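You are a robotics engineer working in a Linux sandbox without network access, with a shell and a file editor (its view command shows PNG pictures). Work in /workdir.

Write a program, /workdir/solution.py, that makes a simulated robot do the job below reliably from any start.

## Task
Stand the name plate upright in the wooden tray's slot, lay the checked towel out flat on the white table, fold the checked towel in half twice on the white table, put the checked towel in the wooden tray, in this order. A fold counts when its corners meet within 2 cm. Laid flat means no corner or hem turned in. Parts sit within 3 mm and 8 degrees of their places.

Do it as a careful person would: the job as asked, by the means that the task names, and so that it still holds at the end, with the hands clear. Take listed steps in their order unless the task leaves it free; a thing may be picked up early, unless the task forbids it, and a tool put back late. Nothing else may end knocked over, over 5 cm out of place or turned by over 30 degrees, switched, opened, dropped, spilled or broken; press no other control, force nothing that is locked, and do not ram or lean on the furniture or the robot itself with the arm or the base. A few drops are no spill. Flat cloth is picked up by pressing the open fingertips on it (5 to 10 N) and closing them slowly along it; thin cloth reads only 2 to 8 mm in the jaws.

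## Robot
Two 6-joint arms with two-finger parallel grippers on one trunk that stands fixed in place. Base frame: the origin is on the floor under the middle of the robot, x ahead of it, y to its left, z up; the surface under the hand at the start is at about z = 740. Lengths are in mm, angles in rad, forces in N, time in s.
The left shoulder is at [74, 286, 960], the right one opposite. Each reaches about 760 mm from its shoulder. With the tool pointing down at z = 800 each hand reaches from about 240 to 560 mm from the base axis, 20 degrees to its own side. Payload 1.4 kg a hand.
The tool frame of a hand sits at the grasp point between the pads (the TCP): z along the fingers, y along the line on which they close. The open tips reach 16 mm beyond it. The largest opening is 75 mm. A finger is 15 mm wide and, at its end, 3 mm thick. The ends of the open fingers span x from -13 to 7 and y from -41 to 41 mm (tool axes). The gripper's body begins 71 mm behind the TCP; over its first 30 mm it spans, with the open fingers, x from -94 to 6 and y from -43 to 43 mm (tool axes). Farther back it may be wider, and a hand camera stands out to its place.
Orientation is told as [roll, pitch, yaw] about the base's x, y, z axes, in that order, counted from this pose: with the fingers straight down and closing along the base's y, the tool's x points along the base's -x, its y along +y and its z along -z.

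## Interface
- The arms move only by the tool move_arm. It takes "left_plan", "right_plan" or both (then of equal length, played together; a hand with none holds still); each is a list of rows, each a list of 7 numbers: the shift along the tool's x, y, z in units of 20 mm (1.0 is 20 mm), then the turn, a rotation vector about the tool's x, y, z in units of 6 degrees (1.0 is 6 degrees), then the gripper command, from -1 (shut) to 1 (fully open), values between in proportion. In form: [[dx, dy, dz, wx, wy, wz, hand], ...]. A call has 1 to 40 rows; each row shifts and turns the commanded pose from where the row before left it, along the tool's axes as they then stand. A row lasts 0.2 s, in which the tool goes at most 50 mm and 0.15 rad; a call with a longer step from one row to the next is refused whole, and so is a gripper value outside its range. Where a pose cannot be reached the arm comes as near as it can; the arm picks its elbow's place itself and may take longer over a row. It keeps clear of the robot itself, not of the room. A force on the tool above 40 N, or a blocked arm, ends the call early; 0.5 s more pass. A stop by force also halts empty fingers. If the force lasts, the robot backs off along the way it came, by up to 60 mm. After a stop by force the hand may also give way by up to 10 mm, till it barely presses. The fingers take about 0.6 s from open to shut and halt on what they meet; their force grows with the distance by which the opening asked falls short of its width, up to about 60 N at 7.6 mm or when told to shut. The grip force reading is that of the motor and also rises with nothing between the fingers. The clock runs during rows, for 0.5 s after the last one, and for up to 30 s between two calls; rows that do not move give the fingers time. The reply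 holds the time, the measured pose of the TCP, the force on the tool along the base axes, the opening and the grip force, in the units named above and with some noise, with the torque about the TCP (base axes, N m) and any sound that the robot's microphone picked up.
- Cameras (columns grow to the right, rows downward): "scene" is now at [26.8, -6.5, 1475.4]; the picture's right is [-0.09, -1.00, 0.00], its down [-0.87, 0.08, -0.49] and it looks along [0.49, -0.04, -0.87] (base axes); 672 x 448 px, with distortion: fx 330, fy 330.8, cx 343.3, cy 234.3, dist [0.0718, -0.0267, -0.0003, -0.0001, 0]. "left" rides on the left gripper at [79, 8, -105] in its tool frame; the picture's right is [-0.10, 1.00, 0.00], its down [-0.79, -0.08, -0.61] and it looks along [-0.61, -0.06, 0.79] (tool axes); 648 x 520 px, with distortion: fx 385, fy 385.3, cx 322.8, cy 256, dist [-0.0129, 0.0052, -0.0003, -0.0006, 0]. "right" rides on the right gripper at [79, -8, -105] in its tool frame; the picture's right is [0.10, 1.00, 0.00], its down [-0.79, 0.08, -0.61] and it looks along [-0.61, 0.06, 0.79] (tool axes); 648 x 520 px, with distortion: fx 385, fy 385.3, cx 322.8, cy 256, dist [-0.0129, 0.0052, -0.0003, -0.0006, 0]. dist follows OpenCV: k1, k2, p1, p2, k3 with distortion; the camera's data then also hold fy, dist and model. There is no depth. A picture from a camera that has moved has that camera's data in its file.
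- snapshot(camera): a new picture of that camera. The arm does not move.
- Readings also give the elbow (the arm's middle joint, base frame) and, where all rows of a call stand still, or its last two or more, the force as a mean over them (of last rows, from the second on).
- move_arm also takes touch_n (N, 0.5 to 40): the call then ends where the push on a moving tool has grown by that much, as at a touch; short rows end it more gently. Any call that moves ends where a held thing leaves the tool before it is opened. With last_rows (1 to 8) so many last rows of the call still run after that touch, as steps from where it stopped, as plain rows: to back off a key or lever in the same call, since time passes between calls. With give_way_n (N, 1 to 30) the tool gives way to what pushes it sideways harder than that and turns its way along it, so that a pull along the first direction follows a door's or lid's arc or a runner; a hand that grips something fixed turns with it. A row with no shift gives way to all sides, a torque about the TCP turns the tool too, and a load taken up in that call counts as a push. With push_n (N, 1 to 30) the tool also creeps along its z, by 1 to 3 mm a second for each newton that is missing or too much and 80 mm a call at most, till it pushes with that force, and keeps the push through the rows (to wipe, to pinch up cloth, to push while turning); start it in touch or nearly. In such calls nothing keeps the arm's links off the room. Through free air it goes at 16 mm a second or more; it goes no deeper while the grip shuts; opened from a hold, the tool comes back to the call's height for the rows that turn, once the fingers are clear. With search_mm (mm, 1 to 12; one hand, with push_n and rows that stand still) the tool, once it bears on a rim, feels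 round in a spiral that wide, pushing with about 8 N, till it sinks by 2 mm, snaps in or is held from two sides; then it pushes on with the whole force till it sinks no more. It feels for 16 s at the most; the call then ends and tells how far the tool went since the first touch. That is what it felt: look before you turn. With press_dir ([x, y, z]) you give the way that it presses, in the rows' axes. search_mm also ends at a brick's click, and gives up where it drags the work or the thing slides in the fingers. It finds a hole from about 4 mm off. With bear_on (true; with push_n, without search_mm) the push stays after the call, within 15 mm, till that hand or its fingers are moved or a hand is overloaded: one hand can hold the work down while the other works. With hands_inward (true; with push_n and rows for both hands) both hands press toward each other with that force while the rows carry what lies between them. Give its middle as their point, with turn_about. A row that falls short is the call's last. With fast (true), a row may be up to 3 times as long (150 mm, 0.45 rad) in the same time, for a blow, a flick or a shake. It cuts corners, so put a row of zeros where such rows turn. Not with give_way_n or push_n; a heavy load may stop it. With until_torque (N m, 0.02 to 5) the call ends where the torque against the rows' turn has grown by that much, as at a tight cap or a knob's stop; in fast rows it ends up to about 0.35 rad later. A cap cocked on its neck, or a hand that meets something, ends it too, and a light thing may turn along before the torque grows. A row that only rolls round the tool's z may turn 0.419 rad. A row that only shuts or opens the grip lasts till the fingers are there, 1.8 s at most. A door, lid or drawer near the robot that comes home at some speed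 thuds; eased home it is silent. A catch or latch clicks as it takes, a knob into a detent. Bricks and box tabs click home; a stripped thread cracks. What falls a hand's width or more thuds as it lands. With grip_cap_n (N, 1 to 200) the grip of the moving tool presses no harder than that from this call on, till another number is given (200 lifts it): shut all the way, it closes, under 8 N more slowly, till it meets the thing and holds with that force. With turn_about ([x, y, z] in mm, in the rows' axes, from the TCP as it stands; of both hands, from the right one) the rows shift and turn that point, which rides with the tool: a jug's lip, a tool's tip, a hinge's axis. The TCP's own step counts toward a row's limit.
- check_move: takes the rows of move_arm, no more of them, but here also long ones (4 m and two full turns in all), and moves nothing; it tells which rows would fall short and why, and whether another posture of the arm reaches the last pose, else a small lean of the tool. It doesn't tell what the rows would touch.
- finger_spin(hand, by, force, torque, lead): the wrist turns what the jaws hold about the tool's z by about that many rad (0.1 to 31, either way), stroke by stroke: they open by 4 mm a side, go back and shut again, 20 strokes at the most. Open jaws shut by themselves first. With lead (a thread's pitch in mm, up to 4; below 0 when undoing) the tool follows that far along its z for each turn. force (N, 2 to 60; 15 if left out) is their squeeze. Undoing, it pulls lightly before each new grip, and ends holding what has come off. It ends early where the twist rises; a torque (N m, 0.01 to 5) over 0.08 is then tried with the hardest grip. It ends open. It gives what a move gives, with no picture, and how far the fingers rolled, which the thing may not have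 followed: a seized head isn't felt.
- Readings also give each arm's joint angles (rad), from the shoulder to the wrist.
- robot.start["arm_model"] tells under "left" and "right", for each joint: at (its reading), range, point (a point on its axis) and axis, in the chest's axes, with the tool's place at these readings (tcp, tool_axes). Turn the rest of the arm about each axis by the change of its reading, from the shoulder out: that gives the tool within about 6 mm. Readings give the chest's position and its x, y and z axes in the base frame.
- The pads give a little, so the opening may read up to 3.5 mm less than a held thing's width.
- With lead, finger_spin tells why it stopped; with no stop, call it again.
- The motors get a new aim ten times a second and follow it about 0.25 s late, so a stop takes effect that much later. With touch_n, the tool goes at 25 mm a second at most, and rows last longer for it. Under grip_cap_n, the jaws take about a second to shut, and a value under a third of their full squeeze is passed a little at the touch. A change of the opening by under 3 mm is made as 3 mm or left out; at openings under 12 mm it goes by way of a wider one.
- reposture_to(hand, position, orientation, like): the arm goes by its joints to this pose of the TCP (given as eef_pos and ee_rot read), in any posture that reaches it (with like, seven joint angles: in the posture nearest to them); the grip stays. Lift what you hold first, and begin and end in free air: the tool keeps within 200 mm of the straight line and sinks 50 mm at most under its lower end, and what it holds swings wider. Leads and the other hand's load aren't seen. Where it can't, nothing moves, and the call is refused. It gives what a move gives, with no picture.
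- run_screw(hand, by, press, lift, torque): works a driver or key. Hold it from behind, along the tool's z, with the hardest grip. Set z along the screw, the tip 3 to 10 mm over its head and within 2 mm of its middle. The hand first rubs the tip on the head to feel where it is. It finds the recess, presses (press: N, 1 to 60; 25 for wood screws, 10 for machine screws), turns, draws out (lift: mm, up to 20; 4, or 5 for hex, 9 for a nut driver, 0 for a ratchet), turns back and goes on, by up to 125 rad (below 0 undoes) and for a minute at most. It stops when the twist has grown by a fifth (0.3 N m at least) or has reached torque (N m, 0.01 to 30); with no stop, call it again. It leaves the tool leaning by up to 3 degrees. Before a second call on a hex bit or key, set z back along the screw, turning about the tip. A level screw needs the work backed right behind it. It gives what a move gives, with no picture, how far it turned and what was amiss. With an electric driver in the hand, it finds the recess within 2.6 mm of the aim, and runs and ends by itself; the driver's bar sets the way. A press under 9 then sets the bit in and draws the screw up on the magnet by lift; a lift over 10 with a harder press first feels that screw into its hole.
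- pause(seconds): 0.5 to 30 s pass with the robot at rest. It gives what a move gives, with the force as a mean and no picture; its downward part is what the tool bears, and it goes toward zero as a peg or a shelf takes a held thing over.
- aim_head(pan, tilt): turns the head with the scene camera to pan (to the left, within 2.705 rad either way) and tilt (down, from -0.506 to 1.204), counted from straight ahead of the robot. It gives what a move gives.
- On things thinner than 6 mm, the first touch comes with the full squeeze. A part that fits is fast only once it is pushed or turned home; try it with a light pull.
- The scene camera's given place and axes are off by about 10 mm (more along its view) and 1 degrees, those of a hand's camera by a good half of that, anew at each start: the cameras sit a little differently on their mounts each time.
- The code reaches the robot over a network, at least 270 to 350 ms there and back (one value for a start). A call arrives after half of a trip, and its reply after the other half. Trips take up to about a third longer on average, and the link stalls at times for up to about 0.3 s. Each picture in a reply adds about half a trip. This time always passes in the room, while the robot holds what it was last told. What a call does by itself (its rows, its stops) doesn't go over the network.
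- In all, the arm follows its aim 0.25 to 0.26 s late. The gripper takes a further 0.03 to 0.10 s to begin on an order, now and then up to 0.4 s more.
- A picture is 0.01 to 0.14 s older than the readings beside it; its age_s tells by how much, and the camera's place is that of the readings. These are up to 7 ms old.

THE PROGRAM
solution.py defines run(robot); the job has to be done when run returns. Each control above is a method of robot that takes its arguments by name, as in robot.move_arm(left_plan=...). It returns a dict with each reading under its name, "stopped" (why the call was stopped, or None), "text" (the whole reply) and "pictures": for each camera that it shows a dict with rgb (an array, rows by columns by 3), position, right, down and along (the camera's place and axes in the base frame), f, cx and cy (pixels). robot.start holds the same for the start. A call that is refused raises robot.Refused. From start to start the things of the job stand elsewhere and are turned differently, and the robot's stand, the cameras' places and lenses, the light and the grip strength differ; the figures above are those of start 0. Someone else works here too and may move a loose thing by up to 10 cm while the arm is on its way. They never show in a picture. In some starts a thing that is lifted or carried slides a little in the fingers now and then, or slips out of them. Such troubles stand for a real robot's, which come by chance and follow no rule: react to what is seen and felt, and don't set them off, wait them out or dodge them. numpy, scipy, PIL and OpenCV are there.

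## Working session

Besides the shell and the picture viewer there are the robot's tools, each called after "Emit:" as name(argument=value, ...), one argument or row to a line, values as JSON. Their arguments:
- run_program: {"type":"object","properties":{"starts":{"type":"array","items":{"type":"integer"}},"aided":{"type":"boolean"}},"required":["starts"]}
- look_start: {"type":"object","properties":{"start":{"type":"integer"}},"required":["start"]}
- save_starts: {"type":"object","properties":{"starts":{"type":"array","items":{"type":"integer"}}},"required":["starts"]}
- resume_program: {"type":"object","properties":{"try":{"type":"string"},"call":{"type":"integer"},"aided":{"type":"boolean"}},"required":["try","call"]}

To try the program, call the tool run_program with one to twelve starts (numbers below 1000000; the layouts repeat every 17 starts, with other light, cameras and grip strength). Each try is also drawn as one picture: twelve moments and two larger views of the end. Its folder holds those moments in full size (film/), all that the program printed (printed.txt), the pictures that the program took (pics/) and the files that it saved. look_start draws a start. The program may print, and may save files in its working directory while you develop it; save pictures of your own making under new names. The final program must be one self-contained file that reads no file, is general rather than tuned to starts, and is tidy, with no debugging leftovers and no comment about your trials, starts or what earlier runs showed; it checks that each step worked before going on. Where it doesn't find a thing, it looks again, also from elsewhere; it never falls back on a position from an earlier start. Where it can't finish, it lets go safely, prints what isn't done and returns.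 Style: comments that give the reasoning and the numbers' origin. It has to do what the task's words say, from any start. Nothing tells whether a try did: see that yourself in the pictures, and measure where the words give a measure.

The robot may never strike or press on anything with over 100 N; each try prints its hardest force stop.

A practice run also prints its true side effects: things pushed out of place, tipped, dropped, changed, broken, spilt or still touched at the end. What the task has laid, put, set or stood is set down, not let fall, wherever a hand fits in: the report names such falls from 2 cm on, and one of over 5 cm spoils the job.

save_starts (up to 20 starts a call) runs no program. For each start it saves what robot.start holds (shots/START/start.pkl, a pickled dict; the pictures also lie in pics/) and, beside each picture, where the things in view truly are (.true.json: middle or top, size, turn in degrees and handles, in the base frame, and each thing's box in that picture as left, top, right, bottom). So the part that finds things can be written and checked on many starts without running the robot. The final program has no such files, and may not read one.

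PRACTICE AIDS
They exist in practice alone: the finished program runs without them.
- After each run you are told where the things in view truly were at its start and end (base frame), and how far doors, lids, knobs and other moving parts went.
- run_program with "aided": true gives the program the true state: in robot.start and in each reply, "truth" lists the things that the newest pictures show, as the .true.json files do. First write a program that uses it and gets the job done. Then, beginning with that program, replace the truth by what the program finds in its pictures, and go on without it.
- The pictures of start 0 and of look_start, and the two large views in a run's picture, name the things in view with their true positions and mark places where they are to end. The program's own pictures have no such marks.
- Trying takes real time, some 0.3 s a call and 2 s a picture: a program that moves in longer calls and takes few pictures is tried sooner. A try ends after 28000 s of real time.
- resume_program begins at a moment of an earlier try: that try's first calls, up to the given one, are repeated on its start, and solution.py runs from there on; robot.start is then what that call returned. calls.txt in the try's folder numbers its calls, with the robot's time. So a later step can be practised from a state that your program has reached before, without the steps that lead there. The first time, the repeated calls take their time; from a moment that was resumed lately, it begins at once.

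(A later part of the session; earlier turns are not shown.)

```bash
cd /workdir && cat src/k_cloth.py
```

```text
# ---------------------------------------------------------------- handling cloth

PINCH_MM = 44.0          # narrower jaws raise too low a pleat to hold
HEM_GRIP = vec(14, 32)   # from the side and from the held hem: the sides then hang straight
LOW_Z = TABLE_Z + 15     # fingertips at the end of a lay-down
STRIP_Z = TABLE_Z + 45   # down to here the strip of cloth beyond the fingers hangs free
WIDE_SPAN = 260.0        # two grippers that face each other need this much

# Where to pinch, the heading along which the jaws are to close, and the heading toward the towel's middle.
Spot = namedtuple("Spot", "point closing inward")


class Lost(Exception):
    """The towel isn't in the hand, or not where it was seen: look again."""


class OutOfReach(Lost):
    """No pose of the hand gets to that spot."""


def both(angle):
    """A direction for the left hand and its mirror image for the right one."""
    return {hand: SIDE[hand] * np.radians(angle) for hand in HANDS}


def yaw_of(R):
    return heading(R[:, 1]) - np.pi / 2


def shifted(spot, shift):
    return spot._replace(point=spot.point + shift)


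def by_hand(spots):
    return dict(zip(HANDS, sorted(spots, key=lambda spot: -spot.point[1])))


def line_spots(sheet, v, inset):
    """The two grips on the line that lies v mm from the hem 0-1; their jaws close across it, toward a larger v."""
    frames = sheet.frames(vec((inset, v), (TOWEL[0] - inset, v)))
    return by_hand(Spot(frame[:2], frame[2] + np.pi / 2, frame[2] + turn) for frame, turn in zip(frames, (0, np.pi)))


def glide(start, end, high, low):
    """The way of a lay-down. It sinks at 45 degrees and then levels out, so that the hand outruns the cloth it pays out."""
    return [np.r_[start + s * (end - start), low + (high - low) * (1 - s) ** 1.4] for s in np.linspace(0, 1, 8)]


class ClothHands:
    """Pinches, stretches and lays down. The towel is stiff and keeps its creases. So the jaws close along
    its threads (a slanting crease turns a corner in), each hand turns with the cloth it holds, and cloth is
    always laid down trailing, which draws it flat."""

    def __init__(self, station):
        self.station, self.body = station, station.body
        self.holds = {}       # for each hand that holds cloth: the heading toward the towel's middle, counted from its yaw
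        for arm in self.body.arm.values():
            arm.floor = self.floor

    def floor(self, points):
        """The height of the table, the tray, the name plate or the robot's stand, with some room round them."""
        stand = (points[..., 0] < 170) & (np.abs(points[..., 1]) < 420)
        points = into(self.station.tray, points)
        tray, plate = (np.abs(points) < TRAY_HALF + 25).all(-1), (np.abs(points - (BOX_X, 0)) < (55, 75)).all(-1)
        return np.select([stand, plate, tray], [895, RIM_Z + 35, RIM_Z], TABLE_Z)

    def look(self):
        return self.station.look_at_table(self.holds)

    def room(self, half=TOWEL[0] / 2 + 40, wish=0.0):
        """The table's near and far x, and the y nearest to wish that has that much free table on both sides."""
        (near, right), (far, left) = self.station.table
        rim = out_of(self.station.tray, TRAY_HALF * SQUARE)[:, 1]
        right, left = (right, rim.min()) if self.station.near == "left" else (rim.max(), left)
        spare = min(half, (left - right) / 2)
        return near, far, float(np.clip(wish, right + spare, left - spare))

    def nearer_hand(self, point):
        return "left" if point[1] > 0 else "right"

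    def azimuth(self, hand, point):
        return heading(point - self.body.arm[hand].base[:2])

    def pinch_pose(self, hand, spot, slew=20):
        """Of the two yaws that close the jaws that way, the one whose camera looks at the cloth, if the arm allows."""
        low, high = self.station.table
        wish = heading(along(spot.inward) + 0.3 * along(self.azimuth(hand, spot.point) - SIDE[hand] * 0.5))
        yaw = wish + wrap(spot.closing + np.pi / 2 - wish, np.pi)
        if ((spot.point > low + 20) & (spot.point < high - 60)).all():
            for turn, off in ((0, 10), (np.pi, 10), (0, slew), (np.pi, slew)):
                pose = self.body.arm[hand].reach(at_height(spot.point, TABLE_Z), yaw + turn, 0.0, True, off)
                if pose is not None:
                    return pose
        raise OutOfReach("%s %s" % (hand, spot.point))

    def within_reach(self, spots):
        try:
            return all([self.pinch_pose(hand, spot) for hand, spot in spots.items()])
        except OutOfReach:
            return False

    def hover(self, poses, height, grip):
        self.body.move({h: (p + height * UP, R) for h, (p, R) in poses.items()}, by_joints=True, grip=grip)
        self.body.settle(poses)

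    def peer(self, spots, height):
        """Each hand's own view of its spot from that height; backing off keeps the spot between the fingers."""
        poses = {}
        for hand, spot in spots.items():
            p, R = self.pinch_pose(hand, spot, 60)
            p, arm = p + height * UP, self.body.arm[hand]
            back = p - 0.6 * (height - 30) * along(yaw_of(R))
            poses[hand] = (back, R) if arm.fits(back, R, 0.05) else (p, R) if arm.fits(p, R, 0.03) else (
                arm.reach(at_height(spot.point, TABLE_Z + height), yaw_of(R)))
            if poses[hand] is None:
                raise OutOfReach
        self.hover(poses, 0, 1.0)
        return {hand: Top(self.body.look(hand), self.station.table, self.station.tray) for hand in spots}

    def match(self, spots, top):
        """The scene camera is off by up to 20 mm, half the pattern's period. So each hand looks for the
        towel's outline from high up, and then for the checks round its spot. Returns the shifts and the close views."""
        shifts = dict.fromkeys(spots, vec(0, 0))
        for height, radius, reach in ((150, 240, 36), (30, 70, 14)):
            views = self.peer({h: shifted(spot, shifts[h]) for h, spot in spots.items()}, height)
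            for hand, close in views.items():
                shifts[hand], likeness = top.offset(close, spots[hand].point, shifts[hand], radius, reach)
                if likeness < 0.76:
                    raise Lost
        return shifts, views

    def take(self, spots, top):
        shifts = self.match(spots, top)[0]
        self.pinch({hand: shifted(spot, shifts[hand]) for hand, spot in spots.items()})

    def pressed(self, hand, p, R, less=0.0):
        """The aim that presses the fingertips down at that pose. The arm is the softer the farther it reaches. Fingertips
        that lie beyond the wrist would skid outward as it gives way, by about a fifth of that overhang."""
        arm = self.body.arm[hand]
        out = (p - arm.base) * (1, 1, 0)
        overhang = (p + TIP * R[:, 2] - arm.points(arm.joints(p, R))[2]) @ unit(out)
        return p - (PRESS - less + 0.06 * max(norm(out) - 420, -60)) * UP - 0.2 * max(overhang, 0) * unit(out), R

    def level(self, hands):
        """Half a degree of roll puts all the load on one fingertip, which then only drags the cloth. The
        torque (0.15 N m or more) tells which one, so each hand rolls till it turns round."""
        body, sides = self.body, dict.fromkeys(hands, 0)
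        for _ in range(5):
            goals = {}
            for hand, before in list(sides.items()):
                p, R = body.aim(hand)
                axis = unit(np.cross(UP, R[:, 1]))
                torque = axis @ body.now[hand + "_moment"]
                print("   level", hand[0], "%.2f" % torque)
                sides[hand] = side = np.sign(torque) * (abs(torque) > 0.08)
                if side:
                    axes = rot(np.radians(0.45 if side == -before else 0.9) * side * axis) @ R
                    goals[hand] = p + TIP * (R - axes)[:, 2], axes
                if side in (0, -before):
                    del sides[hand]
            if goals:
                body.move(goals, rest=int(bool(sides)))
            if not sides:
                return

    def press(self, poses, tolerance):
        """Presses the open fingertips down at these poses. The joints' friction sets them off by some mm;
        if that is too much along the line on which they close, they try once more."""
        body, misses = self.body, dict.fromkeys(poses, 0.0)
        for _ in range(2):
            aims = {h: (p - misses[h] * R[:, 1], R) for h, (p, R) in poses.items()}
            body.move({h: [(p + 12 * UP, R), (p + 3 * UP, R), self.pressed(h, p, R)] for h, (p, R) in aims.items()}, step=10, rest=1)
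            misses = {h: (body.pose(h)[0] - p) @ unit(R[:, 1] * (1, 1, 0)) for h, (p, R) in poses.items()}
            print("   miss", np.array(list(misses.values())))
            if max(map(abs, misses.values())) < tolerance:
                break
        self.level(poses)

    def pinch(self, spots, tolerance=8):
        """Presses the open fingertips on the cloth and closes them along it."""
        body = self.body
        poses = {hand: self.pinch_pose(hand, spot, 30) for hand, spot in spots.items()}
        self.hover(poses, np.clip(min(body.tip(hand)[2] for hand in spots) - TABLE_Z - 8, 22, 55), opening(PINCH_MM))
        self.press(poses, tolerance)
        felt = {h: (np.degrees(body.pose(h)[1][2, 1]), body.pose(h)[1][:, 0] @ body.now[h + "_moment"], body.tip(h)[2] - TABLE_Z, body.now[h + "_wrist_force"][2]) for h in poses}
        if body.jaws(poses, -1.0, rows=5):
            body.jaws(poses, -1.0, rows=2)          # a pleat that gives way can end the call early
        body.move({h: (p + 16 * UP, R) for h, (p, R) in poses.items()}, step=14)
        for hand, (p, R) in poses.items():
            dev_pinch(body, hand, poses[hand], felt[hand])
            if body.width(hand) > 0.5:
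                self.holds[hand] = spots[hand].inward - yaw_of(R)
        if any(hand not in self.holds for hand in spots):
            raise Lost

    def inward(self, hand):
        return yaw_of(self.body.aim(hand)[1]) + self.holds[hand]

    def carry(self, ways, step=30):
        """ways: for each hand a list of places for its fingertips, each with the heading that its cloth is to have there."""
        goals = {}
        for hand, way in ways.items():
            goals[hand] = [self.body.arm[hand].hold(tip, inward - self.holds[hand]) for tip, inward in way]
            if any(pose is None for pose in goals[hand]):
                raise Lost("no hold %s %s" % (hand, way))
        stopped = self.body.move(goals, step=step, by_joints=True)
        if stopped: print("STOP", stopped[:70], {h: self.body.tip(h).round() for h in ways})
        if stopped or any(self.body.width(hand) < 0.3 for hand in ways):
            raise Lost

    def carry_pair(self, way, span, inward, step=25):
        self.carry({h: [(middle + vec(0, SIDE[h] * span / 2, 0), inward[h]) for middle in way] for h in HANDS}, step)

    def stretch(self, middle, most, inward):
        """Lifts the towel, turns it square to the robot and moves the hands apart till it holds them back; returns that span."""
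        body, ways = self.body, {}
        left, right = (body.tip(hand) for hand in HANDS)
        span, turn = min(max(norm(left - right) - 15, WIDE_SPAN), most - 8), heading(left - right) - np.pi / 2
        for hand in HANDS:
            ways[hand] = [(s * middle + (1 - s) * (left + right) / 2 + SIDE[hand] * span / 2 * along(np.pi / 2 + share * turn),
                           self.inward(hand) if share == 1 else inward[hand] + share * turn) for s, share in ((0.25, 1), (0.65, 0.5), (1, 0))]
        self.carry(ways)
        while True:
            lag = sum(SIDE[h] * (body.aim(h)[0] - body.pose(h)[0])[1] for h in HANDS)
            if lag > 12 or span >= most:
                print("  span %.0f lag %.0f" % (span, lag))
                return span - np.clip(lag - 6, 0, 20)
            span = min(span + 22, most)
            self.carry_pair([middle], span, inward)

    def release(self, slides):
        """The fingertips open while they press on the table: that spreads the pleat again. Sliding
        meanwhile, they spread it to that side only."""
        body, lands, strokes, ups = self.body, {}, {}, {}
        for hand, slide in slides.items():
            p, R = body.aim(hand)
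            p, R = body.arm[hand].reach(at_height(p + TIP * R[:, 2] + slide, TABLE_Z), yaw_of(R), 0.0, True, 40) or (p + slide, R)
            del self.holds[hand]
            down = self.pressed(hand, p, R, 6)[0]
            lands[hand], ups[hand] = [(p - slide + 8 * UP, R), (down - slide, R)], (p + 60 * UP, R)
            strokes[hand] = [(down - max(1 - s, 0) * slide, R, opening(min(s + 0.2, 1) * (PINCH_MM + 8)))
                             for s in np.linspace(0, 1.2, 7)]
        body.move(lands, step=9)
        body.play(strokes)
        body.move(ups, step=15)

    def let_go(self, hands):
        self.release(dict.fromkeys(hands, np.zeros(3)))

    def put_down(self):
        """Lowers whatever the hands still hold to the table and lets go; empty hands rise clear of it."""
        body = self.body
        self.holds = {hand: hold for hand, hold in self.holds.items() if body.width(hand) > 0.3}
        tips = {hand: body.tip(hand) for hand in self.holds}
        if any(tip[2] > STRIP_Z + 15 for tip in tips.values()):
            near, _, y = self.room()
            shift = vec(max(near + 140, 400), y, 0) - np.mean(list(tips.values()), 0)
            for hand, tip in tips.items():
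                tips[hand] = [body.arm[hand].hold(at_height(tip + shift, z), yaw_of(body.aim(hand)[1]))
                              for z in (max(tip[2], 1000), STRIP_Z)]
            body.move({hand: way for hand, way in tips.items() if all(way)}, step=25, by_joints=True)
        if self.holds:
            self.let_go(list(self.holds))
        low = {hand: body.pose(hand) for hand in HANDS if body.tip(hand)[2] < STRIP_Z}
        if low:
            self.hover(low, 50, 1.0)

    def lay_doubled(self, hanging, span, way, end, aside=0.0):
        """Both hands lift the towel by the line they hold and lay it down, going away from the robot (way = 1) or toward it,
        with that line at x = end. The part that leads ends underneath. The hems first brush along the table, which sweeps them back."""
        y, run = self.room(wish=aside)[2], vec(way, 0)
        span = self.stretch(vec(450, y, TABLE_Z + hanging + 25), span, both(-90))
        start = vec(end, y) - (hanging + 20) * run
        brush = at_height(np.clip(start - V.get('brush', 120) * run, (240, -np.inf), (self.room()[1] - 60, np.inf)), TABLE_Z + hanging - 10)
        self.carry_pair([brush + 25 * UP, brush] + glide(start, vec(end, y), TABLE_Z + hanging - 45, LOW_Z), span, both(-90))
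        self.release(dict.fromkeys(HANDS, way * vec(PINCH_MM / 2, 0, 0)))
```

```bash
cd /workdir && cat src/dev.py && cat tmp/eF.py tmp/eF2.py tools/f.sh && cat exp_cloth.py
```

```text
# ---- development aids
import time as _time, pickle as _pickle
np.set_printoptions(precision=1, suppress=True, linewidth=220)
rad = np.radians
import builtins as _b
say = _b.print
if __name__ == '<run_path>':
    def print(*a, **k):
        with open('log.txt', 'a') as f: _b.print(*a, **k, file=f)


class Spy:
    def __init__(self, robot, verbose=True):
        self._r = robot; self.start = robot.start; self.Refused = robot.Refused; self.n = 0; self.truth = robot.start.get('truth'); self.v = verbose
        self.log = []
        self.last = robot.start

    def __getattr__(self, name):
        f = getattr(self._r, name)
        def call(**k):
            t0 = _time.time()
            r = f(**k); self.n += 1
            if r.get('truth'): self.truth = r['truth']
            if 'left_eef_pos' in r: self.last = r
            if name != 'snapshot' and r.get('stopped') and 'touch_n' not in k and not self.v: print('#%d STOPPED %s' % (self.n, r['stopped'][:100]), [np.round(r[h + '_wrist_force']) for h in HANDS])
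            if V.get('trace') and name == 'move_arm' and self.thing('checked towel'):
                print('#%d' % self.n, ' '.join('%d,%d,%d' % (c[0], c[1], c[2] - 741) for c in self.thing('checked towel')['own_corners']), '|', ' '.join('%d,%d,%d w%.1f' % (*r[h + '_eef_pos'], r[h + '_grip_width']) for h in HANDS))
            if name == 'snapshot':
                rec = dict(pic=r['pictures'][k['camera']], truth=r.get('truth'), cam=k['camera'], state={a: b for a, b in self.last.items() if a not in ('pictures', 'text', 'truth', 'arm_model')})
                rec['pic'] = dict(rec['pic']); rec['png'] = cv2.imencode('.png', rec['pic'].pop('rgb')[:, :, ::-1])[1].tobytes()
                _pickle.dump(rec, open('s%03d_%s.pkl' % (self.n, k['camera']), 'wb'))
                if self.v: print('#%d snap %s' % (self.n, k['camera']))
            elif name == 'move_arm' and self.v:
                s = ''
                for h in HANDS:
                    if h + '_plan' in k:
                        s += ' %s n%d p%s r%s F%s w%.1f g%.0f' % (h[0], len(k[h + '_plan']), np.array(r[h + '_eef_pos']), np.degrees(r[h + '_ee_rot']), np.array(r[h + '_wrist_force']), r[h + '_grip_width'], r[h + '_grip_force'])
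                extra = [l for l in r['text'].split('\n') if not l.startswith(('stopped', 'time', 'left_', 'right_', 'left joints', 'right joints', 'chest', 'head'))]
                print('#%d t%.1f%s %s %s real %.1f' % (self.n, r['time'], s, (r['stopped'] or '')[:90], extra or '', _time.time() - t0))
            return r
        return call

    def thing(self, name):
        for t in self.truth or []:
            if t['name'] == name: return t


def dev_pinch(body, h, pose, felt=(0, 0, 0, 0)):
    t = body.robot.thing('checked towel'); p = pose[0] + TIP * pose[1][:, 2]
    d = np.linalg.norm(np.array(t['own_corners'])[:, :2] - p[:2], axis=1) if t else np.zeros(1)
    print('#%d %s %d,%d y%d w%.1f c%d d%.0f r%.1f M%.2f z%.0f F%.0f' % (body.robot.n, h[0], p[0], p[1], np.degrees(wrap(heading(pose[1][:, 1]) - np.pi / 2)), body.width(h), d.argmin(), d.min(), *felt))


def dev_state(body, sheets):
    t = body.robot.thing('checked towel'); s = sheets[0] if sheets else None
    print('#%d t%.0f open %s' % (body.robot.n, body.now['time'], t and '%s(%s)' % (t['lies_open'], ','.join('%d' % (c[2] - 741) for c in t['own_corners']))), [len(x.members) for x in sheets[:3]],
          s and '%s faults %d slack %.0f' % (' '.join('%.2f' % c.flaw for c in s.corners), s.faults().sum(), s.slack()))
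    if body.now['time'] > LIMIT: raise Trouble('time')


def dev_fold(body, frame, seen, sheet):
    t = body.robot.thing('checked towel'); c = np.array(t['own_corners']) if t else np.zeros((4, 3))
    print('#%d t%.0f FOLD' % (body.robot.n, body.now['time']), frame[:2].round(), np.degrees(frame[2]).round(), seen.round(), sheet and len(sheet.members), 'true',
          ' '.join('%d,%d,%d' % (*into(frame, q), q[2] - 741) for q in c), 'gaps', [int(norm(c[a] - c[b])) for a, b in ((0, 1), (2, 3), (0, 3), (1, 2), (0, 2), (1, 3))])


LIMIT = 1e9


def resumed(robot, cal):
    r = Spy(robot, False); s = Station.__new__(Station); b = s.body = Body.__new__(Body); s.robot = b.robot = r
    b.now = r.pause(seconds=0.5); A = np.array
    b.arm = {h: Arm(ARM_MODEL[h], A(b.now["chest position"], float)) for h in HANDS}
    for h in HANDS: b.arm[h].error = A(cal['error'][h])
    b.grip = {h: 1.0 if b.width(h) > 60 else opening(b.width(h)) if b.width(h) > 8 else -1.0 for h in HANDS}
    b.told = {h: b.reading(h) for h in HANDS}
    b.mount = {c: A(m) for c, m in cal['mount'].items()}; b.seat = {h: (A(p), A(R)) for h, (p, R) in cal['seat'].items()}
    s.tray, s.table, s.near = A(cal['tray']), tuple(A(cal['table'])), 'right'
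    save_cal(s)
    return r, s


def save_cal(s):
    _pickle.dump((s.tray, s.body.mount, {h: s.body.arm[h].error for h in HANDS}, s.table), open('cal.pkl', 'wb'))


def blame(e):
    import traceback
    print(type(e).__name__, ' '.join('%s:%d' % (x.name, x.lineno) for x in traceback.extract_tb(e.__traceback__)[1:]), e)


ARM_MODEL = {'left': {'at': [0.77405, 0.30491, 0.0, 1.56032, 1.27357, 1.57446, 0.77004], 'range': [[-2.58309, 3.01942], [-1.53589, 2.05949], [0.0, 0.0], [0.03491, 3.05433], [-1.53589, 1.53589], [0.03491, 3.10669], [-2.05949, 2.05949]], 'point': [[60.0, 300.0, -40.9], [74.3, 286.0, 0.0], [74.3, 286.0, 0.0], [131.0, 230.6, 251.8], [311.1, 54.5, 238.1], [339.5, 26.8, 164.2], [311.4, 54.4, 128.8]], 'axis': [[0.0, 0.0, -1.0], [0.6991, 0.715, 0.0], [0.0, 0.0, 0.0], [0.6991, 0.715, 0.0], [0.6991, 0.715, 0.0], [0.715, -0.6991, 0.0028], [-0.0046, -0.0007, 1.0]], 'slides': [False, False, False, False, False, False, False], 'tcp': [268.0, 54.7, -2.4], 'tool_axes': [[-1.0, 0.004, -0.0046], [0.004, 1.0, 0.0007], [0.0046, 0.0007, -1.0]]}, 'right': {'at': [0.46565, 0.14364, 0.0, 1.60727, 1.38876, 1.56661, 0.46408], 'range': [[-2.58309, 3.01942], [-1.53589, 2.05949], [0.0, 0.0], [0.03491, 3.05433], [-1.53589, 1.53589], [0.03491, 3.10669], [-2.05949, 2.05949]], 'point': [[60.0, -300.0, -40.9], [77.9, -291.0, 0.0], [77.9, -291.0, 0.0], [111.6, -274.0, 261.3], [336.6, -161.0, 276.4], [372.0, -143.2, 202.5], [336.7, -160.8, 167.1]], 'axis': [[0.0, 0.0, 1.0], [-0.4491, 0.8935, 0.0], [0.0, 0.0, 0.0], [-0.4491, 0.8935, 0.0], [-0.4491, 0.8935, 0.0], [-0.8935, -0.4491, -0.0021], [0.0, 0.0046, -1.0]], 'slides': [False, False, False, False, False, False, False], 'tcp': [292.7, -160.2, 36.1], 'tool_axes': [[-1.0, -0.0016, 0.0], [-0.0016, 1.0, 0.0046], [0.0, 0.0046, -1.0]]}}


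V = {}


def dev_look(body, frame):
    body.look('scene'); dev_fold(body, frame, vec(0, 0), None)
def run(robot):
    r,s=resumed(robot,CAL); f=Folding(s); b=s.body; side=-1; a,z=V.get('a',0),V.get('z',3)
    try:
        if a==0:
            f.first_fold(f.look().sheets()[0])
        toward=side*rad(V.get('toward',100))
        if z==0: f.packet(1,toward)
        if a<=1<=z:
            for _ in range(3):
                top,frame=f.packet(1,toward); toward=side*rad(140)
                end=f.turn_end(frame)
                if end is not None:
                    f.second_fold(end); break
        if z>=2:
            for _ in range(4):
                top,frame=f.packet(2,0.0)
                if z==2 or f.stow(top,frame): break
    except Exception as e: blame(e); say('not done', repr(e))
    say(V,''.join(l for l in open('log.txt') if 'offset' not in l and 'level' not in l)[-4500:])
def run(robot):
    r,s=resumed(robot,CAL); f=Folding(s); b=s.body
    try:
        tips=np.array([b.tip(h)[:2] for h in HANDS]); end=np.r_[tips.mean(0),heading(tips[0]-tips[1])+np.pi/2]
        f.lay_in_u(end,across(end,END_SPAN))
        if not V.get('stop'): f.packet(2,0.0)
    except Exception as e: blame(e); say('not done', repr(e))
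    say(V,''.join(l for l in open('log.txt') if 'offset' not in l and 'level' not in l and 'FOLD [0' not in l and ' w [' not in l)[-4500:])
#!/bin/bash
cd /workdir; (cat tmp/cal$1.py; echo "V=dict($2)"; cat tmp/e${3:-F}.py) > exp.py; tools/build.sh; python -c "import solution"
def run(robot):
    r=Spy(robot,False); s=Station(r); s.survey(); s.feel_table(); save_cal(s); f=Folding(s)
    try: f.run(); say('done',s.body.now['time'])
    except Exception as e: blame(e); say('not done', repr(e)); f.put_down()
LIMIT=520
```

```bash
cd /workdir && cat src/a_core.py
```

```text
from collections import namedtuple

import numpy as np
import cv2
from scipy import ndimage, optimize
from scipy.spatial.transform import Rotation

HANDS = ("left", "right")
SIDE = {"left": 1.0, "right": -1.0}
OTHER = {"left": "right", "right": "left"}
UP = np.array([0.0, 0.0, 1.0])
TABLE_Z = 740.0                       # given height of the work surface
TIP = 16.0                            # the fingertips reach this far beyond the TCP
OPEN_MM = 75.0
DOWN = np.diag([-1.0, 1.0, -1.0])     # tool axes at roll = pitch = yaw = 0
HAND_HULL = np.array([(x, y, z) for y in (-50, 50) for x, z in ((-94, -71), (6, -71), (50, -90), (100, -100))])  # body, camera


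class Trouble(Exception):
    """A step cannot be done."""


# ---------------------------------------------------------------- geometry

def vec(*v):
    return np.array(v, float)


def norm(v):
    return float(np.linalg.norm(v))


def unit(v):
    return np.asarray(v, float) / max(norm(v), 1e-9)


def at_height(p, z):
    return vec(p[0], p[1], z)


def heading(v):
    return float(np.arctan2(v[1], v[0]))


def along(angle):
    return vec(np.cos(angle), np.sin(angle), 0.0)


def wrap(angle, period=2 * np.pi):
    return (angle + period / 2) % period - period / 2


def rot(v):
    return Rotation.from_rotvec(v).as_matrix()


def rotvec(R):
    return Rotation.from_matrix(R).as_rotvec()


def tool_down(yaw, lean=0.0, roll=0.0):
    """Fingers down with the hand camera looking toward yaw; lean swings the fingertips
    that way (about the closing line), roll swings them to the left of it."""
    cy, sy, cl, sl, cr, sr = np.cos(yaw), np.sin(yaw), np.cos(lean), np.sin(lean), np.cos(roll), np.sin(roll)
    return (np.array([[cy, -sy, 0], [sy, cy, 0], [0, 0, 1]]) @ np.array([[cl, 0, -sl], [0, 1, 0], [sl, 0, cl]])
            @ np.array([[1, 0, 0], [0, cr, -sr], [0, sr, cr]]) @ DOWN)


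# ---------------------------------------------------------------- arm kinematics

class Arm:
    """Closed-form kinematics; the lengths and limits are taken from the robot's arm_model.
    Joints here: azimuth, shoulder, elbow, wrist pitch, wrist side tilt, roll."""

    def __init__(self, model, chest):
        point, axis = np.array(model["point"]) + chest, np.array(model["axis"])
        at, limits = np.array(model["at"]), np.array(model["range"])
        self.base = at_height(point[0], point[1][2])
        self.offset = norm(point[1] - self.base)
        self.upper, self.fore = norm(point[3] - point[1]), norm(point[4] - point[3])
        self.crank = at[1] + at[3] - np.arccos((point[4] - point[3])[2] / self.fore)
        wrist = point[6] + axis[6] * ((point[5] - point[6]) @ axis[6])
        self.link = norm(wrist - point[4])
        self.tcp = np.array(model["tool_axes"]) @ (np.array(model["tcp"]) + chest - wrist)
        self.limits = np.array([[-2.5, 2.5], limits[1], limits[3], limits[4],
                                limits[5] - np.pi / 2, limits[6]])
        self.error = np.zeros(6)
        self.floor = lambda points: TABLE_Z          # how high the things under these points are

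    def points(self, q):
        """Shoulder, elbow, wrist pitch joint and wrist centre."""
        out = along(q[0])
        pts = [self.base + self.offset * out]
        for length, a in ((self.upper, q[1]), (self.fore, q[1] + q[2] - self.crank),
                          (self.link, q[1] + q[2] + q[3])):
            pts.append(pts[-1] + length * (out * np.sin(a) + UP * np.cos(a)))
        return pts

    def pose(self, q):
        R = self.axes(q[0], q[1] + q[2] + q[3], q[4], q[5])
        return self.points(q)[3] + R @ self.tcp, R

    @staticmethod
    def axes(azimuth, pitch, side, roll):
        return rot(UP * azimuth) @ Rotation.from_euler("YXZ", [pitch, side, roll]).as_matrix()

    def angles(self, p, R):
        """The inverse of axes."""
        azimuth = heading(p - R @ self.tcp - self.base)
        c, s = np.cos(azimuth), np.sin(azimuth)
        M = np.array([[c, s, 0], [-s, c, 0], [0, 0, 1]]) @ R
        return vec(azimuth, np.arctan2(M[0, 2], M[2, 2]) % (2 * np.pi),
                   -np.arcsin(np.clip(M[1, 2], -1, 1)), np.arctan2(M[1, 0], M[1, 1]))

    def true(self, p, R, sign=1.0):
        """Where the hand is when it reads (p, R): each joint's reading is off by a steady angle."""
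        q = self.joints(p, R)
        return (p, R) if q is None else self.pose(q + sign * self.error)

    def read(self, p, R):
        return self.true(p, R, -1.0)

    def joints(self, p, R):
        """The elbow-up solution, or None beyond the arm's length."""
        w = p - R @ self.tcp - self.base
        azimuth, pitch, side, roll = self.angles(p, R)
        r = np.hypot(w[0], w[1]) - self.offset - self.link * np.sin(pitch)
        z = w[2] - self.link * np.cos(pitch)
        bend = (r * r + z * z - self.upper ** 2 - self.fore ** 2) / (2 * self.upper * self.fore)
        if abs(bend) >= 1:
            return None
        bend = np.arccos(bend)
        shoulder = np.arctan2(r, z) - np.arctan2(self.fore * np.sin(bend), self.upper + self.fore * np.cos(bend))
        elbow = bend + self.crank
        return vec(azimuth, shoulder, elbow, pitch - shoulder - elbow, side, roll)

    def margin(self, p, R):
        """Rad left to the nearest joint limit; a nearly straight elbow counts as one."""
        q = self.joints(p, R)
        if q is None:
            return -1.0
        q = q - self.error
        return float(min((q - self.limits[:, 0]).min(), (self.limits[:, 1] - q).min(),
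                         q[2] - self.crank - 0.3))

    def fits(self, p, R, margin=0.1):
        hull = p + HAND_HULL @ R.T
        return (hull[:, 2] - self.floor(hull)).min() > 12 and self.margin(p, R) > margin

    def reach(self, tip, yaw, lean=0.0, on_table=False, slew=90):
        """The pose with the fingertips at tip that is nearest to the wished lean and yaw, slew degrees off at the
        most. On the table both tips must be level, and beyond 38 degrees of lean the camera would touch."""
        leans = np.arange(-22, 39, 4) if on_table else np.arange(-10, 91, 8)
        rolls = [0] if on_table else np.arange(-60, 61, 10)
        grid = np.radians([(t, l, r) for t in np.arange(-slew, slew + 1, 5 if on_table else 10) for l in leans for r in rolls])
        grid = np.vstack([[0, lean, 0], grid])
        cost = (9 if on_table else 1) * grid[:, 0] ** 2 + (grid[:, 1] - lean) ** 2 + 1.5 * grid[:, 2] ** 2
        for turn, tilt, roll in grid[np.argsort(cost, kind="stable")]:
            R = tool_down(yaw + turn, tilt, roll)
            p = tip - TIP * R[:, 2]
            if self.fits(p, R) and (not on_table or self.margin(p + 60 * UP, R) > 0.05):
                return p, R
        return None

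    def hold(self, tip, yaw):
        """The same for a hand that carries cloth. It gains reach by swinging its fingers away from the
        robot, if possible about the base's y, which doesn't twist a hem held between both hands."""
        outward = heading(tip - self.base)
        grid = np.array([(tilt, share * outward, turn) for tilt in np.radians(np.arange(-35, 100, 5))
                         for share in (0, 0.35, 0.7, 1) for turn in np.radians(np.arange(-180, 180, 15))])
        cost = 0.3 * grid[:, 0] ** 2 + 2 * (grid[:, 1] * np.sin(grid[:, 0])) ** 2 + grid[:, 2] ** 2
        for tilt, way, turn in grid[np.argsort(cost, kind="stable")]:
            R = rot(tilt * along(way - np.pi / 2)) @ tool_down(yaw + turn)
            p = tip - TIP * R[:, 2]
            if self.fits(p, R, 0.12):
                return p, R
        return None


# ---------------------------------------------------------------- cameras

class View:
    """A picture with the pinhole model of its camera (R: right, down, along as columns)."""

    def __init__(self, picture, camera="scene"):
        self.camera, self.tool, self.opening = camera, None, OPEN_MM
        self.rgb = np.ascontiguousarray(picture["rgb"][:, :, :3]).astype(np.uint8)
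        self.K = np.array([[picture["f"], 0, picture["cx"]],
                           [0, picture.get("fy", picture["f"]), picture["cy"]], [0, 0, 1.0]])
        self.dist = np.array(picture.get("dist", np.zeros(5)), float)
        axes = np.array([picture["right"], picture["down"], picture["along"]], float).T
        self.R = Rotation.from_matrix(axes).as_matrix()
        self.p = np.array(picture["position"], float)
        self.given = self.p, self.R

    def hues(self, blur=0.8):
        """log(R/G) and log(G/B): shadows hardly change these."""
        f = cv2.GaussianBlur(self.rgb.astype(np.float32), (0, 0), blur) + 4
        return np.log(f[..., 0] / f[..., 1]), np.log(f[..., 1] / f[..., 2])

    def hidden(self):
        """The pixels that a hand camera's own fingers and gripper cover, with a margin."""
        mask = np.zeros(self.rgb.shape[:2], np.uint8)
        if self.tool is not None:
            p, R = self.tool
            for side in (-1, 1):
                finger = [(x, side * (self.opening / 2 + y), z) for x, y, z in
                          ((7, 0, 16), (7, 3, 16), (-13, 0, 16), (7, 27, -50), (-50, 0, -60), (7, 0, -75), (7, 20, -75))]
                cv2.fillConvexPoly(mask, cv2.convexHull(self.project(p + finger @ R.T).astype(np.int32)), 1)
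            mask[int(self.project(p + R @ vec(6, 0, -64))[1]):] = 1
        return cv2.dilate(mask, np.ones((13, 13), np.uint8)) > 0

    def inside(self, pixels, margin=0):
        rows, columns = self.rgb.shape[:2]
        return ((pixels >= margin) & (pixels <= vec(columns - 1, rows - 1) - margin)).all(-1)

    def project(self, points):
        points = np.asarray(points, float)
        c = (points - self.p) @ self.R
        depth = np.maximum(c[..., 2], 1e-3)
        x, y = c[..., 0] / depth, c[..., 1] / depth
        r2 = np.minimum(x * x + y * y, 2.2)       # the lens polynomial holds only within the picture
        k1, k2, p1, p2, k3 = self.dist[:5]
        gain = 1 + r2 * (k1 + r2 * (k2 + r2 * k3))
        u = x * gain + 2 * p1 * x * y + p2 * (r2 + 2 * x * x)
        v = y * gain + p1 * (r2 + 2 * y * y) + 2 * p2 * x * y
        return np.stack([self.K[0, 0] * u + self.K[0, 2], self.K[1, 1] * v + self.K[1, 2]], -1)

    def rays(self, pixels):
        pixels = np.asarray(pixels, float)
        flat = cv2.undistortPoints(pixels.reshape(-1, 1, 2), self.K, self.dist).reshape(-1, 2)
        d = np.c_[flat, np.ones(len(flat))] @ self.R.T
        return (d / np.linalg.norm(d, axis=1, keepdims=True)).reshape(pixels.shape[:-1] + (3,))

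    def on_level(self, pixels, z):
        d = self.rays(pixels)
        return self.p + d * ((z - self.p[2]) / np.minimum(d[..., 2], -1e-3))[..., None]


# ---------------------------------------------------------------- motion

ROW_MM, ROW_RAD = 20.0, np.radians(6.0)      # the units of a move_arm row


class Body:
    """Moves the arms to poses in the base frame. Rows are relative, so the commanded pose
    (aim) is kept here; it differs from the measured one when a hand presses on something."""

    def __init__(self, robot):
        self.robot, self.now = robot, robot.start
        chest = np.array(self.now["chest position"], float)
        self.arm = {h: Arm(robot.start["arm_model"][h], chest) for h in HANDS}
        self.grip = {h: 1.0 for h in HANDS}
        self.told = {h: self.reading(h) for h in HANDS}
        self.mount = {camera: np.zeros(6) for camera in ("scene",) + HANDS}    # shift and turn, camera axes
        self.seat = {}                                                         # hand cameras, tool axes
        for hand in HANDS:
            view, (p, R) = View(robot.start["pictures"][hand]), self.reading(hand)
            self.seat[hand] = R.T @ (view.p - p), R.T @ view.R

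    def reading(self, hand):
        R = Rotation.from_euler("xyz", self.now[hand + "_ee_rot"]).as_matrix() @ DOWN
        return np.array(self.now[hand + "_eef_pos"], float), R

    def pose(self, hand):
        return self.arm[hand].true(*self.reading(hand))

    def aim(self, hand):
        return self.arm[hand].true(*self.told[hand])

    def tip(self, hand):
        p, R = self.pose(hand)
        return p + TIP * R[:, 2]

    def width(self, hand):
        return float(self.now[hand + "_grip_width"])

    def look(self, camera):
        view = View(self.robot.snapshot(camera=camera)["pictures"][camera], camera)
        if camera in HANDS:
            view.opening = self.width(camera)
        return self.correct(view)

    def correct(self, view):
        """Puts the view's camera where it truly is; a hand's view also gets the tool's pose."""
        p, R = view.given
        if view.camera in HANDS:
            shift, turn = self.seat[view.camera]
            view.tool = self.arm[view.camera].true(p - R @ turn.T @ shift, R @ turn.T)
            p, R = view.tool[0] + view.tool[1] @ shift, view.tool[1] @ turn
        mount = self.mount[view.camera]
        view.p, view.R = p + R @ mount[:3], R @ rot(mount[3:])
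        return view

    def play(self, paths, **options):
        """paths: for each hand a list of (position, axes, grip), one for each row."""
        count = max(len(path) for path in paths.values())
        paths = {h: [(*self.arm[h].read(p, R), grip) for p, R, grip in path] for h, path in paths.items()}
        plans, last = {h: [] for h in paths}, dict(self.told)
        for k in range(count):
            ends = {h: path[min(k, len(path) - 1)] for h, path in paths.items()}
            parts = max(max(norm(p - last[h][0]) / 49, norm(rotvec(last[h][1].T @ R)) / 0.148)
                        for h, (p, R, _) in ends.items())       # a row goes 50 mm and 0.15 rad at the most
            parts /= 3 if options.get("fast") else 1
            for hand, (*end, grip) in ends.items():
                for p, R in self.route(hand, last[hand], end, int(parts) + 1, False):
                    p0, R0 = last[hand]
                    row = np.r_[R0.T @ (p - p0) / ROW_MM, rotvec(R0.T @ R) / ROW_RAD, np.clip(grip, -1, 1)]
                    plans[hand].append([float(x) for x in row])
                    last[hand] = p, R
        for first in range(0, max(map(len, plans.values())), 40):
            part = {hand + "_plan": rows[first:first + 40] for hand, rows in plans.items()}
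            self.now = self.robot.move_arm(**part, **options)
            for hand in plans:
                self.grip[hand] = part[hand + "_plan"][-1][6]
            if self.now["stopped"]:
                break
        stopped = self.now["stopped"]
        for hand, path in paths.items():
            p, R = self.reading(hand)
            astray = norm(p - path[-1][0]) > 35 or norm(rotvec(R.T @ path[-1][1])) > 0.12
            self.told[hand] = (p, R) if self.now["stopped"] or astray else path[-1][:2]
            stopped = stopped or (astray and "fell short")
        return stopped

    def settle(self, hands):
        """For hands in free air. A row that falls a little short ends its call unnoticed, and all later
        rows are off by as much; friction alone leaves 7 mm and 1.2 degrees. An absolute move sets that right."""
        for hand in hands:
            (p, R), (aim, axes) = self.reading(hand), self.told[hand]
            if norm(p - aim) > 9 or norm(rotvec(R.T @ axes)) > 0.025:
                print("  settle", hand[0], "%.0f %.1f" % (norm(p - aim), np.degrees(norm(rotvec(R.T @ axes)))))
                try:
                    self.now = self.robot.reposture_to(
                        hand=hand, position=aim.tolist(), like=list(self.now[hand + "_joint angles"]),
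                        orientation=Rotation.from_matrix(axes @ DOWN).as_euler("xyz").tolist())
                except self.robot.Refused:
                    self.told[hand] = p, R

    def route(self, hand, start, goal, count, by_joints):
        """count poses from start to goal, on a straight line or evenly in the joints."""
        arm = self.arm[hand]
        steps = np.arange(1, count + 1) / count
        if by_joints:
            q0, q1 = arm.joints(*start), arm.joints(*goal)
            if q0 is not None and q1 is not None:
                return [arm.pose(q0 + s * (q1 - q0)) for s in steps]
        turn = rotvec(start[1].T @ goal[1])
        return [(start[0] + s * (goal[0] - start[0]), start[1] @ rot(s * turn)) for s in steps]

    def move(self, goals, step=40.0, by_joints=False, grip=None, rest=0, **options):
        """goals: for each hand a pose or a list of poses, passed together, at step mm a row."""
        goals = {h: g if isinstance(g, list) else [g] for h, g in goals.items()}
        last = {h: self.aim(h) for h in goals}
        paths = {h: [] for h in goals}
        for k in range(max(len(g) for g in goals.values())):
            ends = {h: g[min(k, len(g) - 1)] for h, g in goals.items()}
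            count = 1
            while True:
                legs = {h: self.route(h, last[h], ends[h], count, by_joints) for h in goals}
                over = max(max(norm(b[0] - a[0]) / step, norm(rotvec(a[1].T @ b[1])) / 0.14)
                           for h, leg in legs.items() for a, b in zip([last[h]] + leg, leg))
                if over <= 1.0:
                    break
                count = max(count + 1, int(count * over))
            for h, leg in legs.items():
                paths[h] += [(p, R, self.grip[h] if grip is None else grip) for p, R in leg]
            last = ends
        return self.play({h: path + path[-1:] * rest for h, path in paths.items()}, **options)

    def approach(self, hand, goal, back, distances):
        """Nears goal by way of these distances along back. Friction leaves the hand a few mm off its aim,
        by a lag that changes little while no joint turns back; each step makes up for most of the lag read."""
        self.move({hand: (goal[0] + distances[0] * back, goal[1])}, step=6, rest=1)
        for before, distance in zip(distances, distances[1:]):
            (p, R), (aim, axes) = self.pose(hand), self.aim(hand)
            lag = goal[0] + before * back - p
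            self.move({hand: (aim + 0.75 * lag + (distance - before) * back, goal[1] @ R.T @ axes)}, step=6, rest=1)

    def jaws(self, hands, grip, rows=4, rest=2, **options):
        """Brings the fingers to grip over that many rows while the arms stand still."""
        paths = {}
        for hand in hands:
            values = list(np.linspace(self.grip[hand], grip, rows + 1)[1:]) + [grip] * rest
            paths[hand] = [(*self.aim(hand), g) for g in values]
        return self.play(paths, **options)


def opening(mm):
    """The gripper command for that opening."""
    return 2.0 * mm / OPEN_MM - 1.0
```

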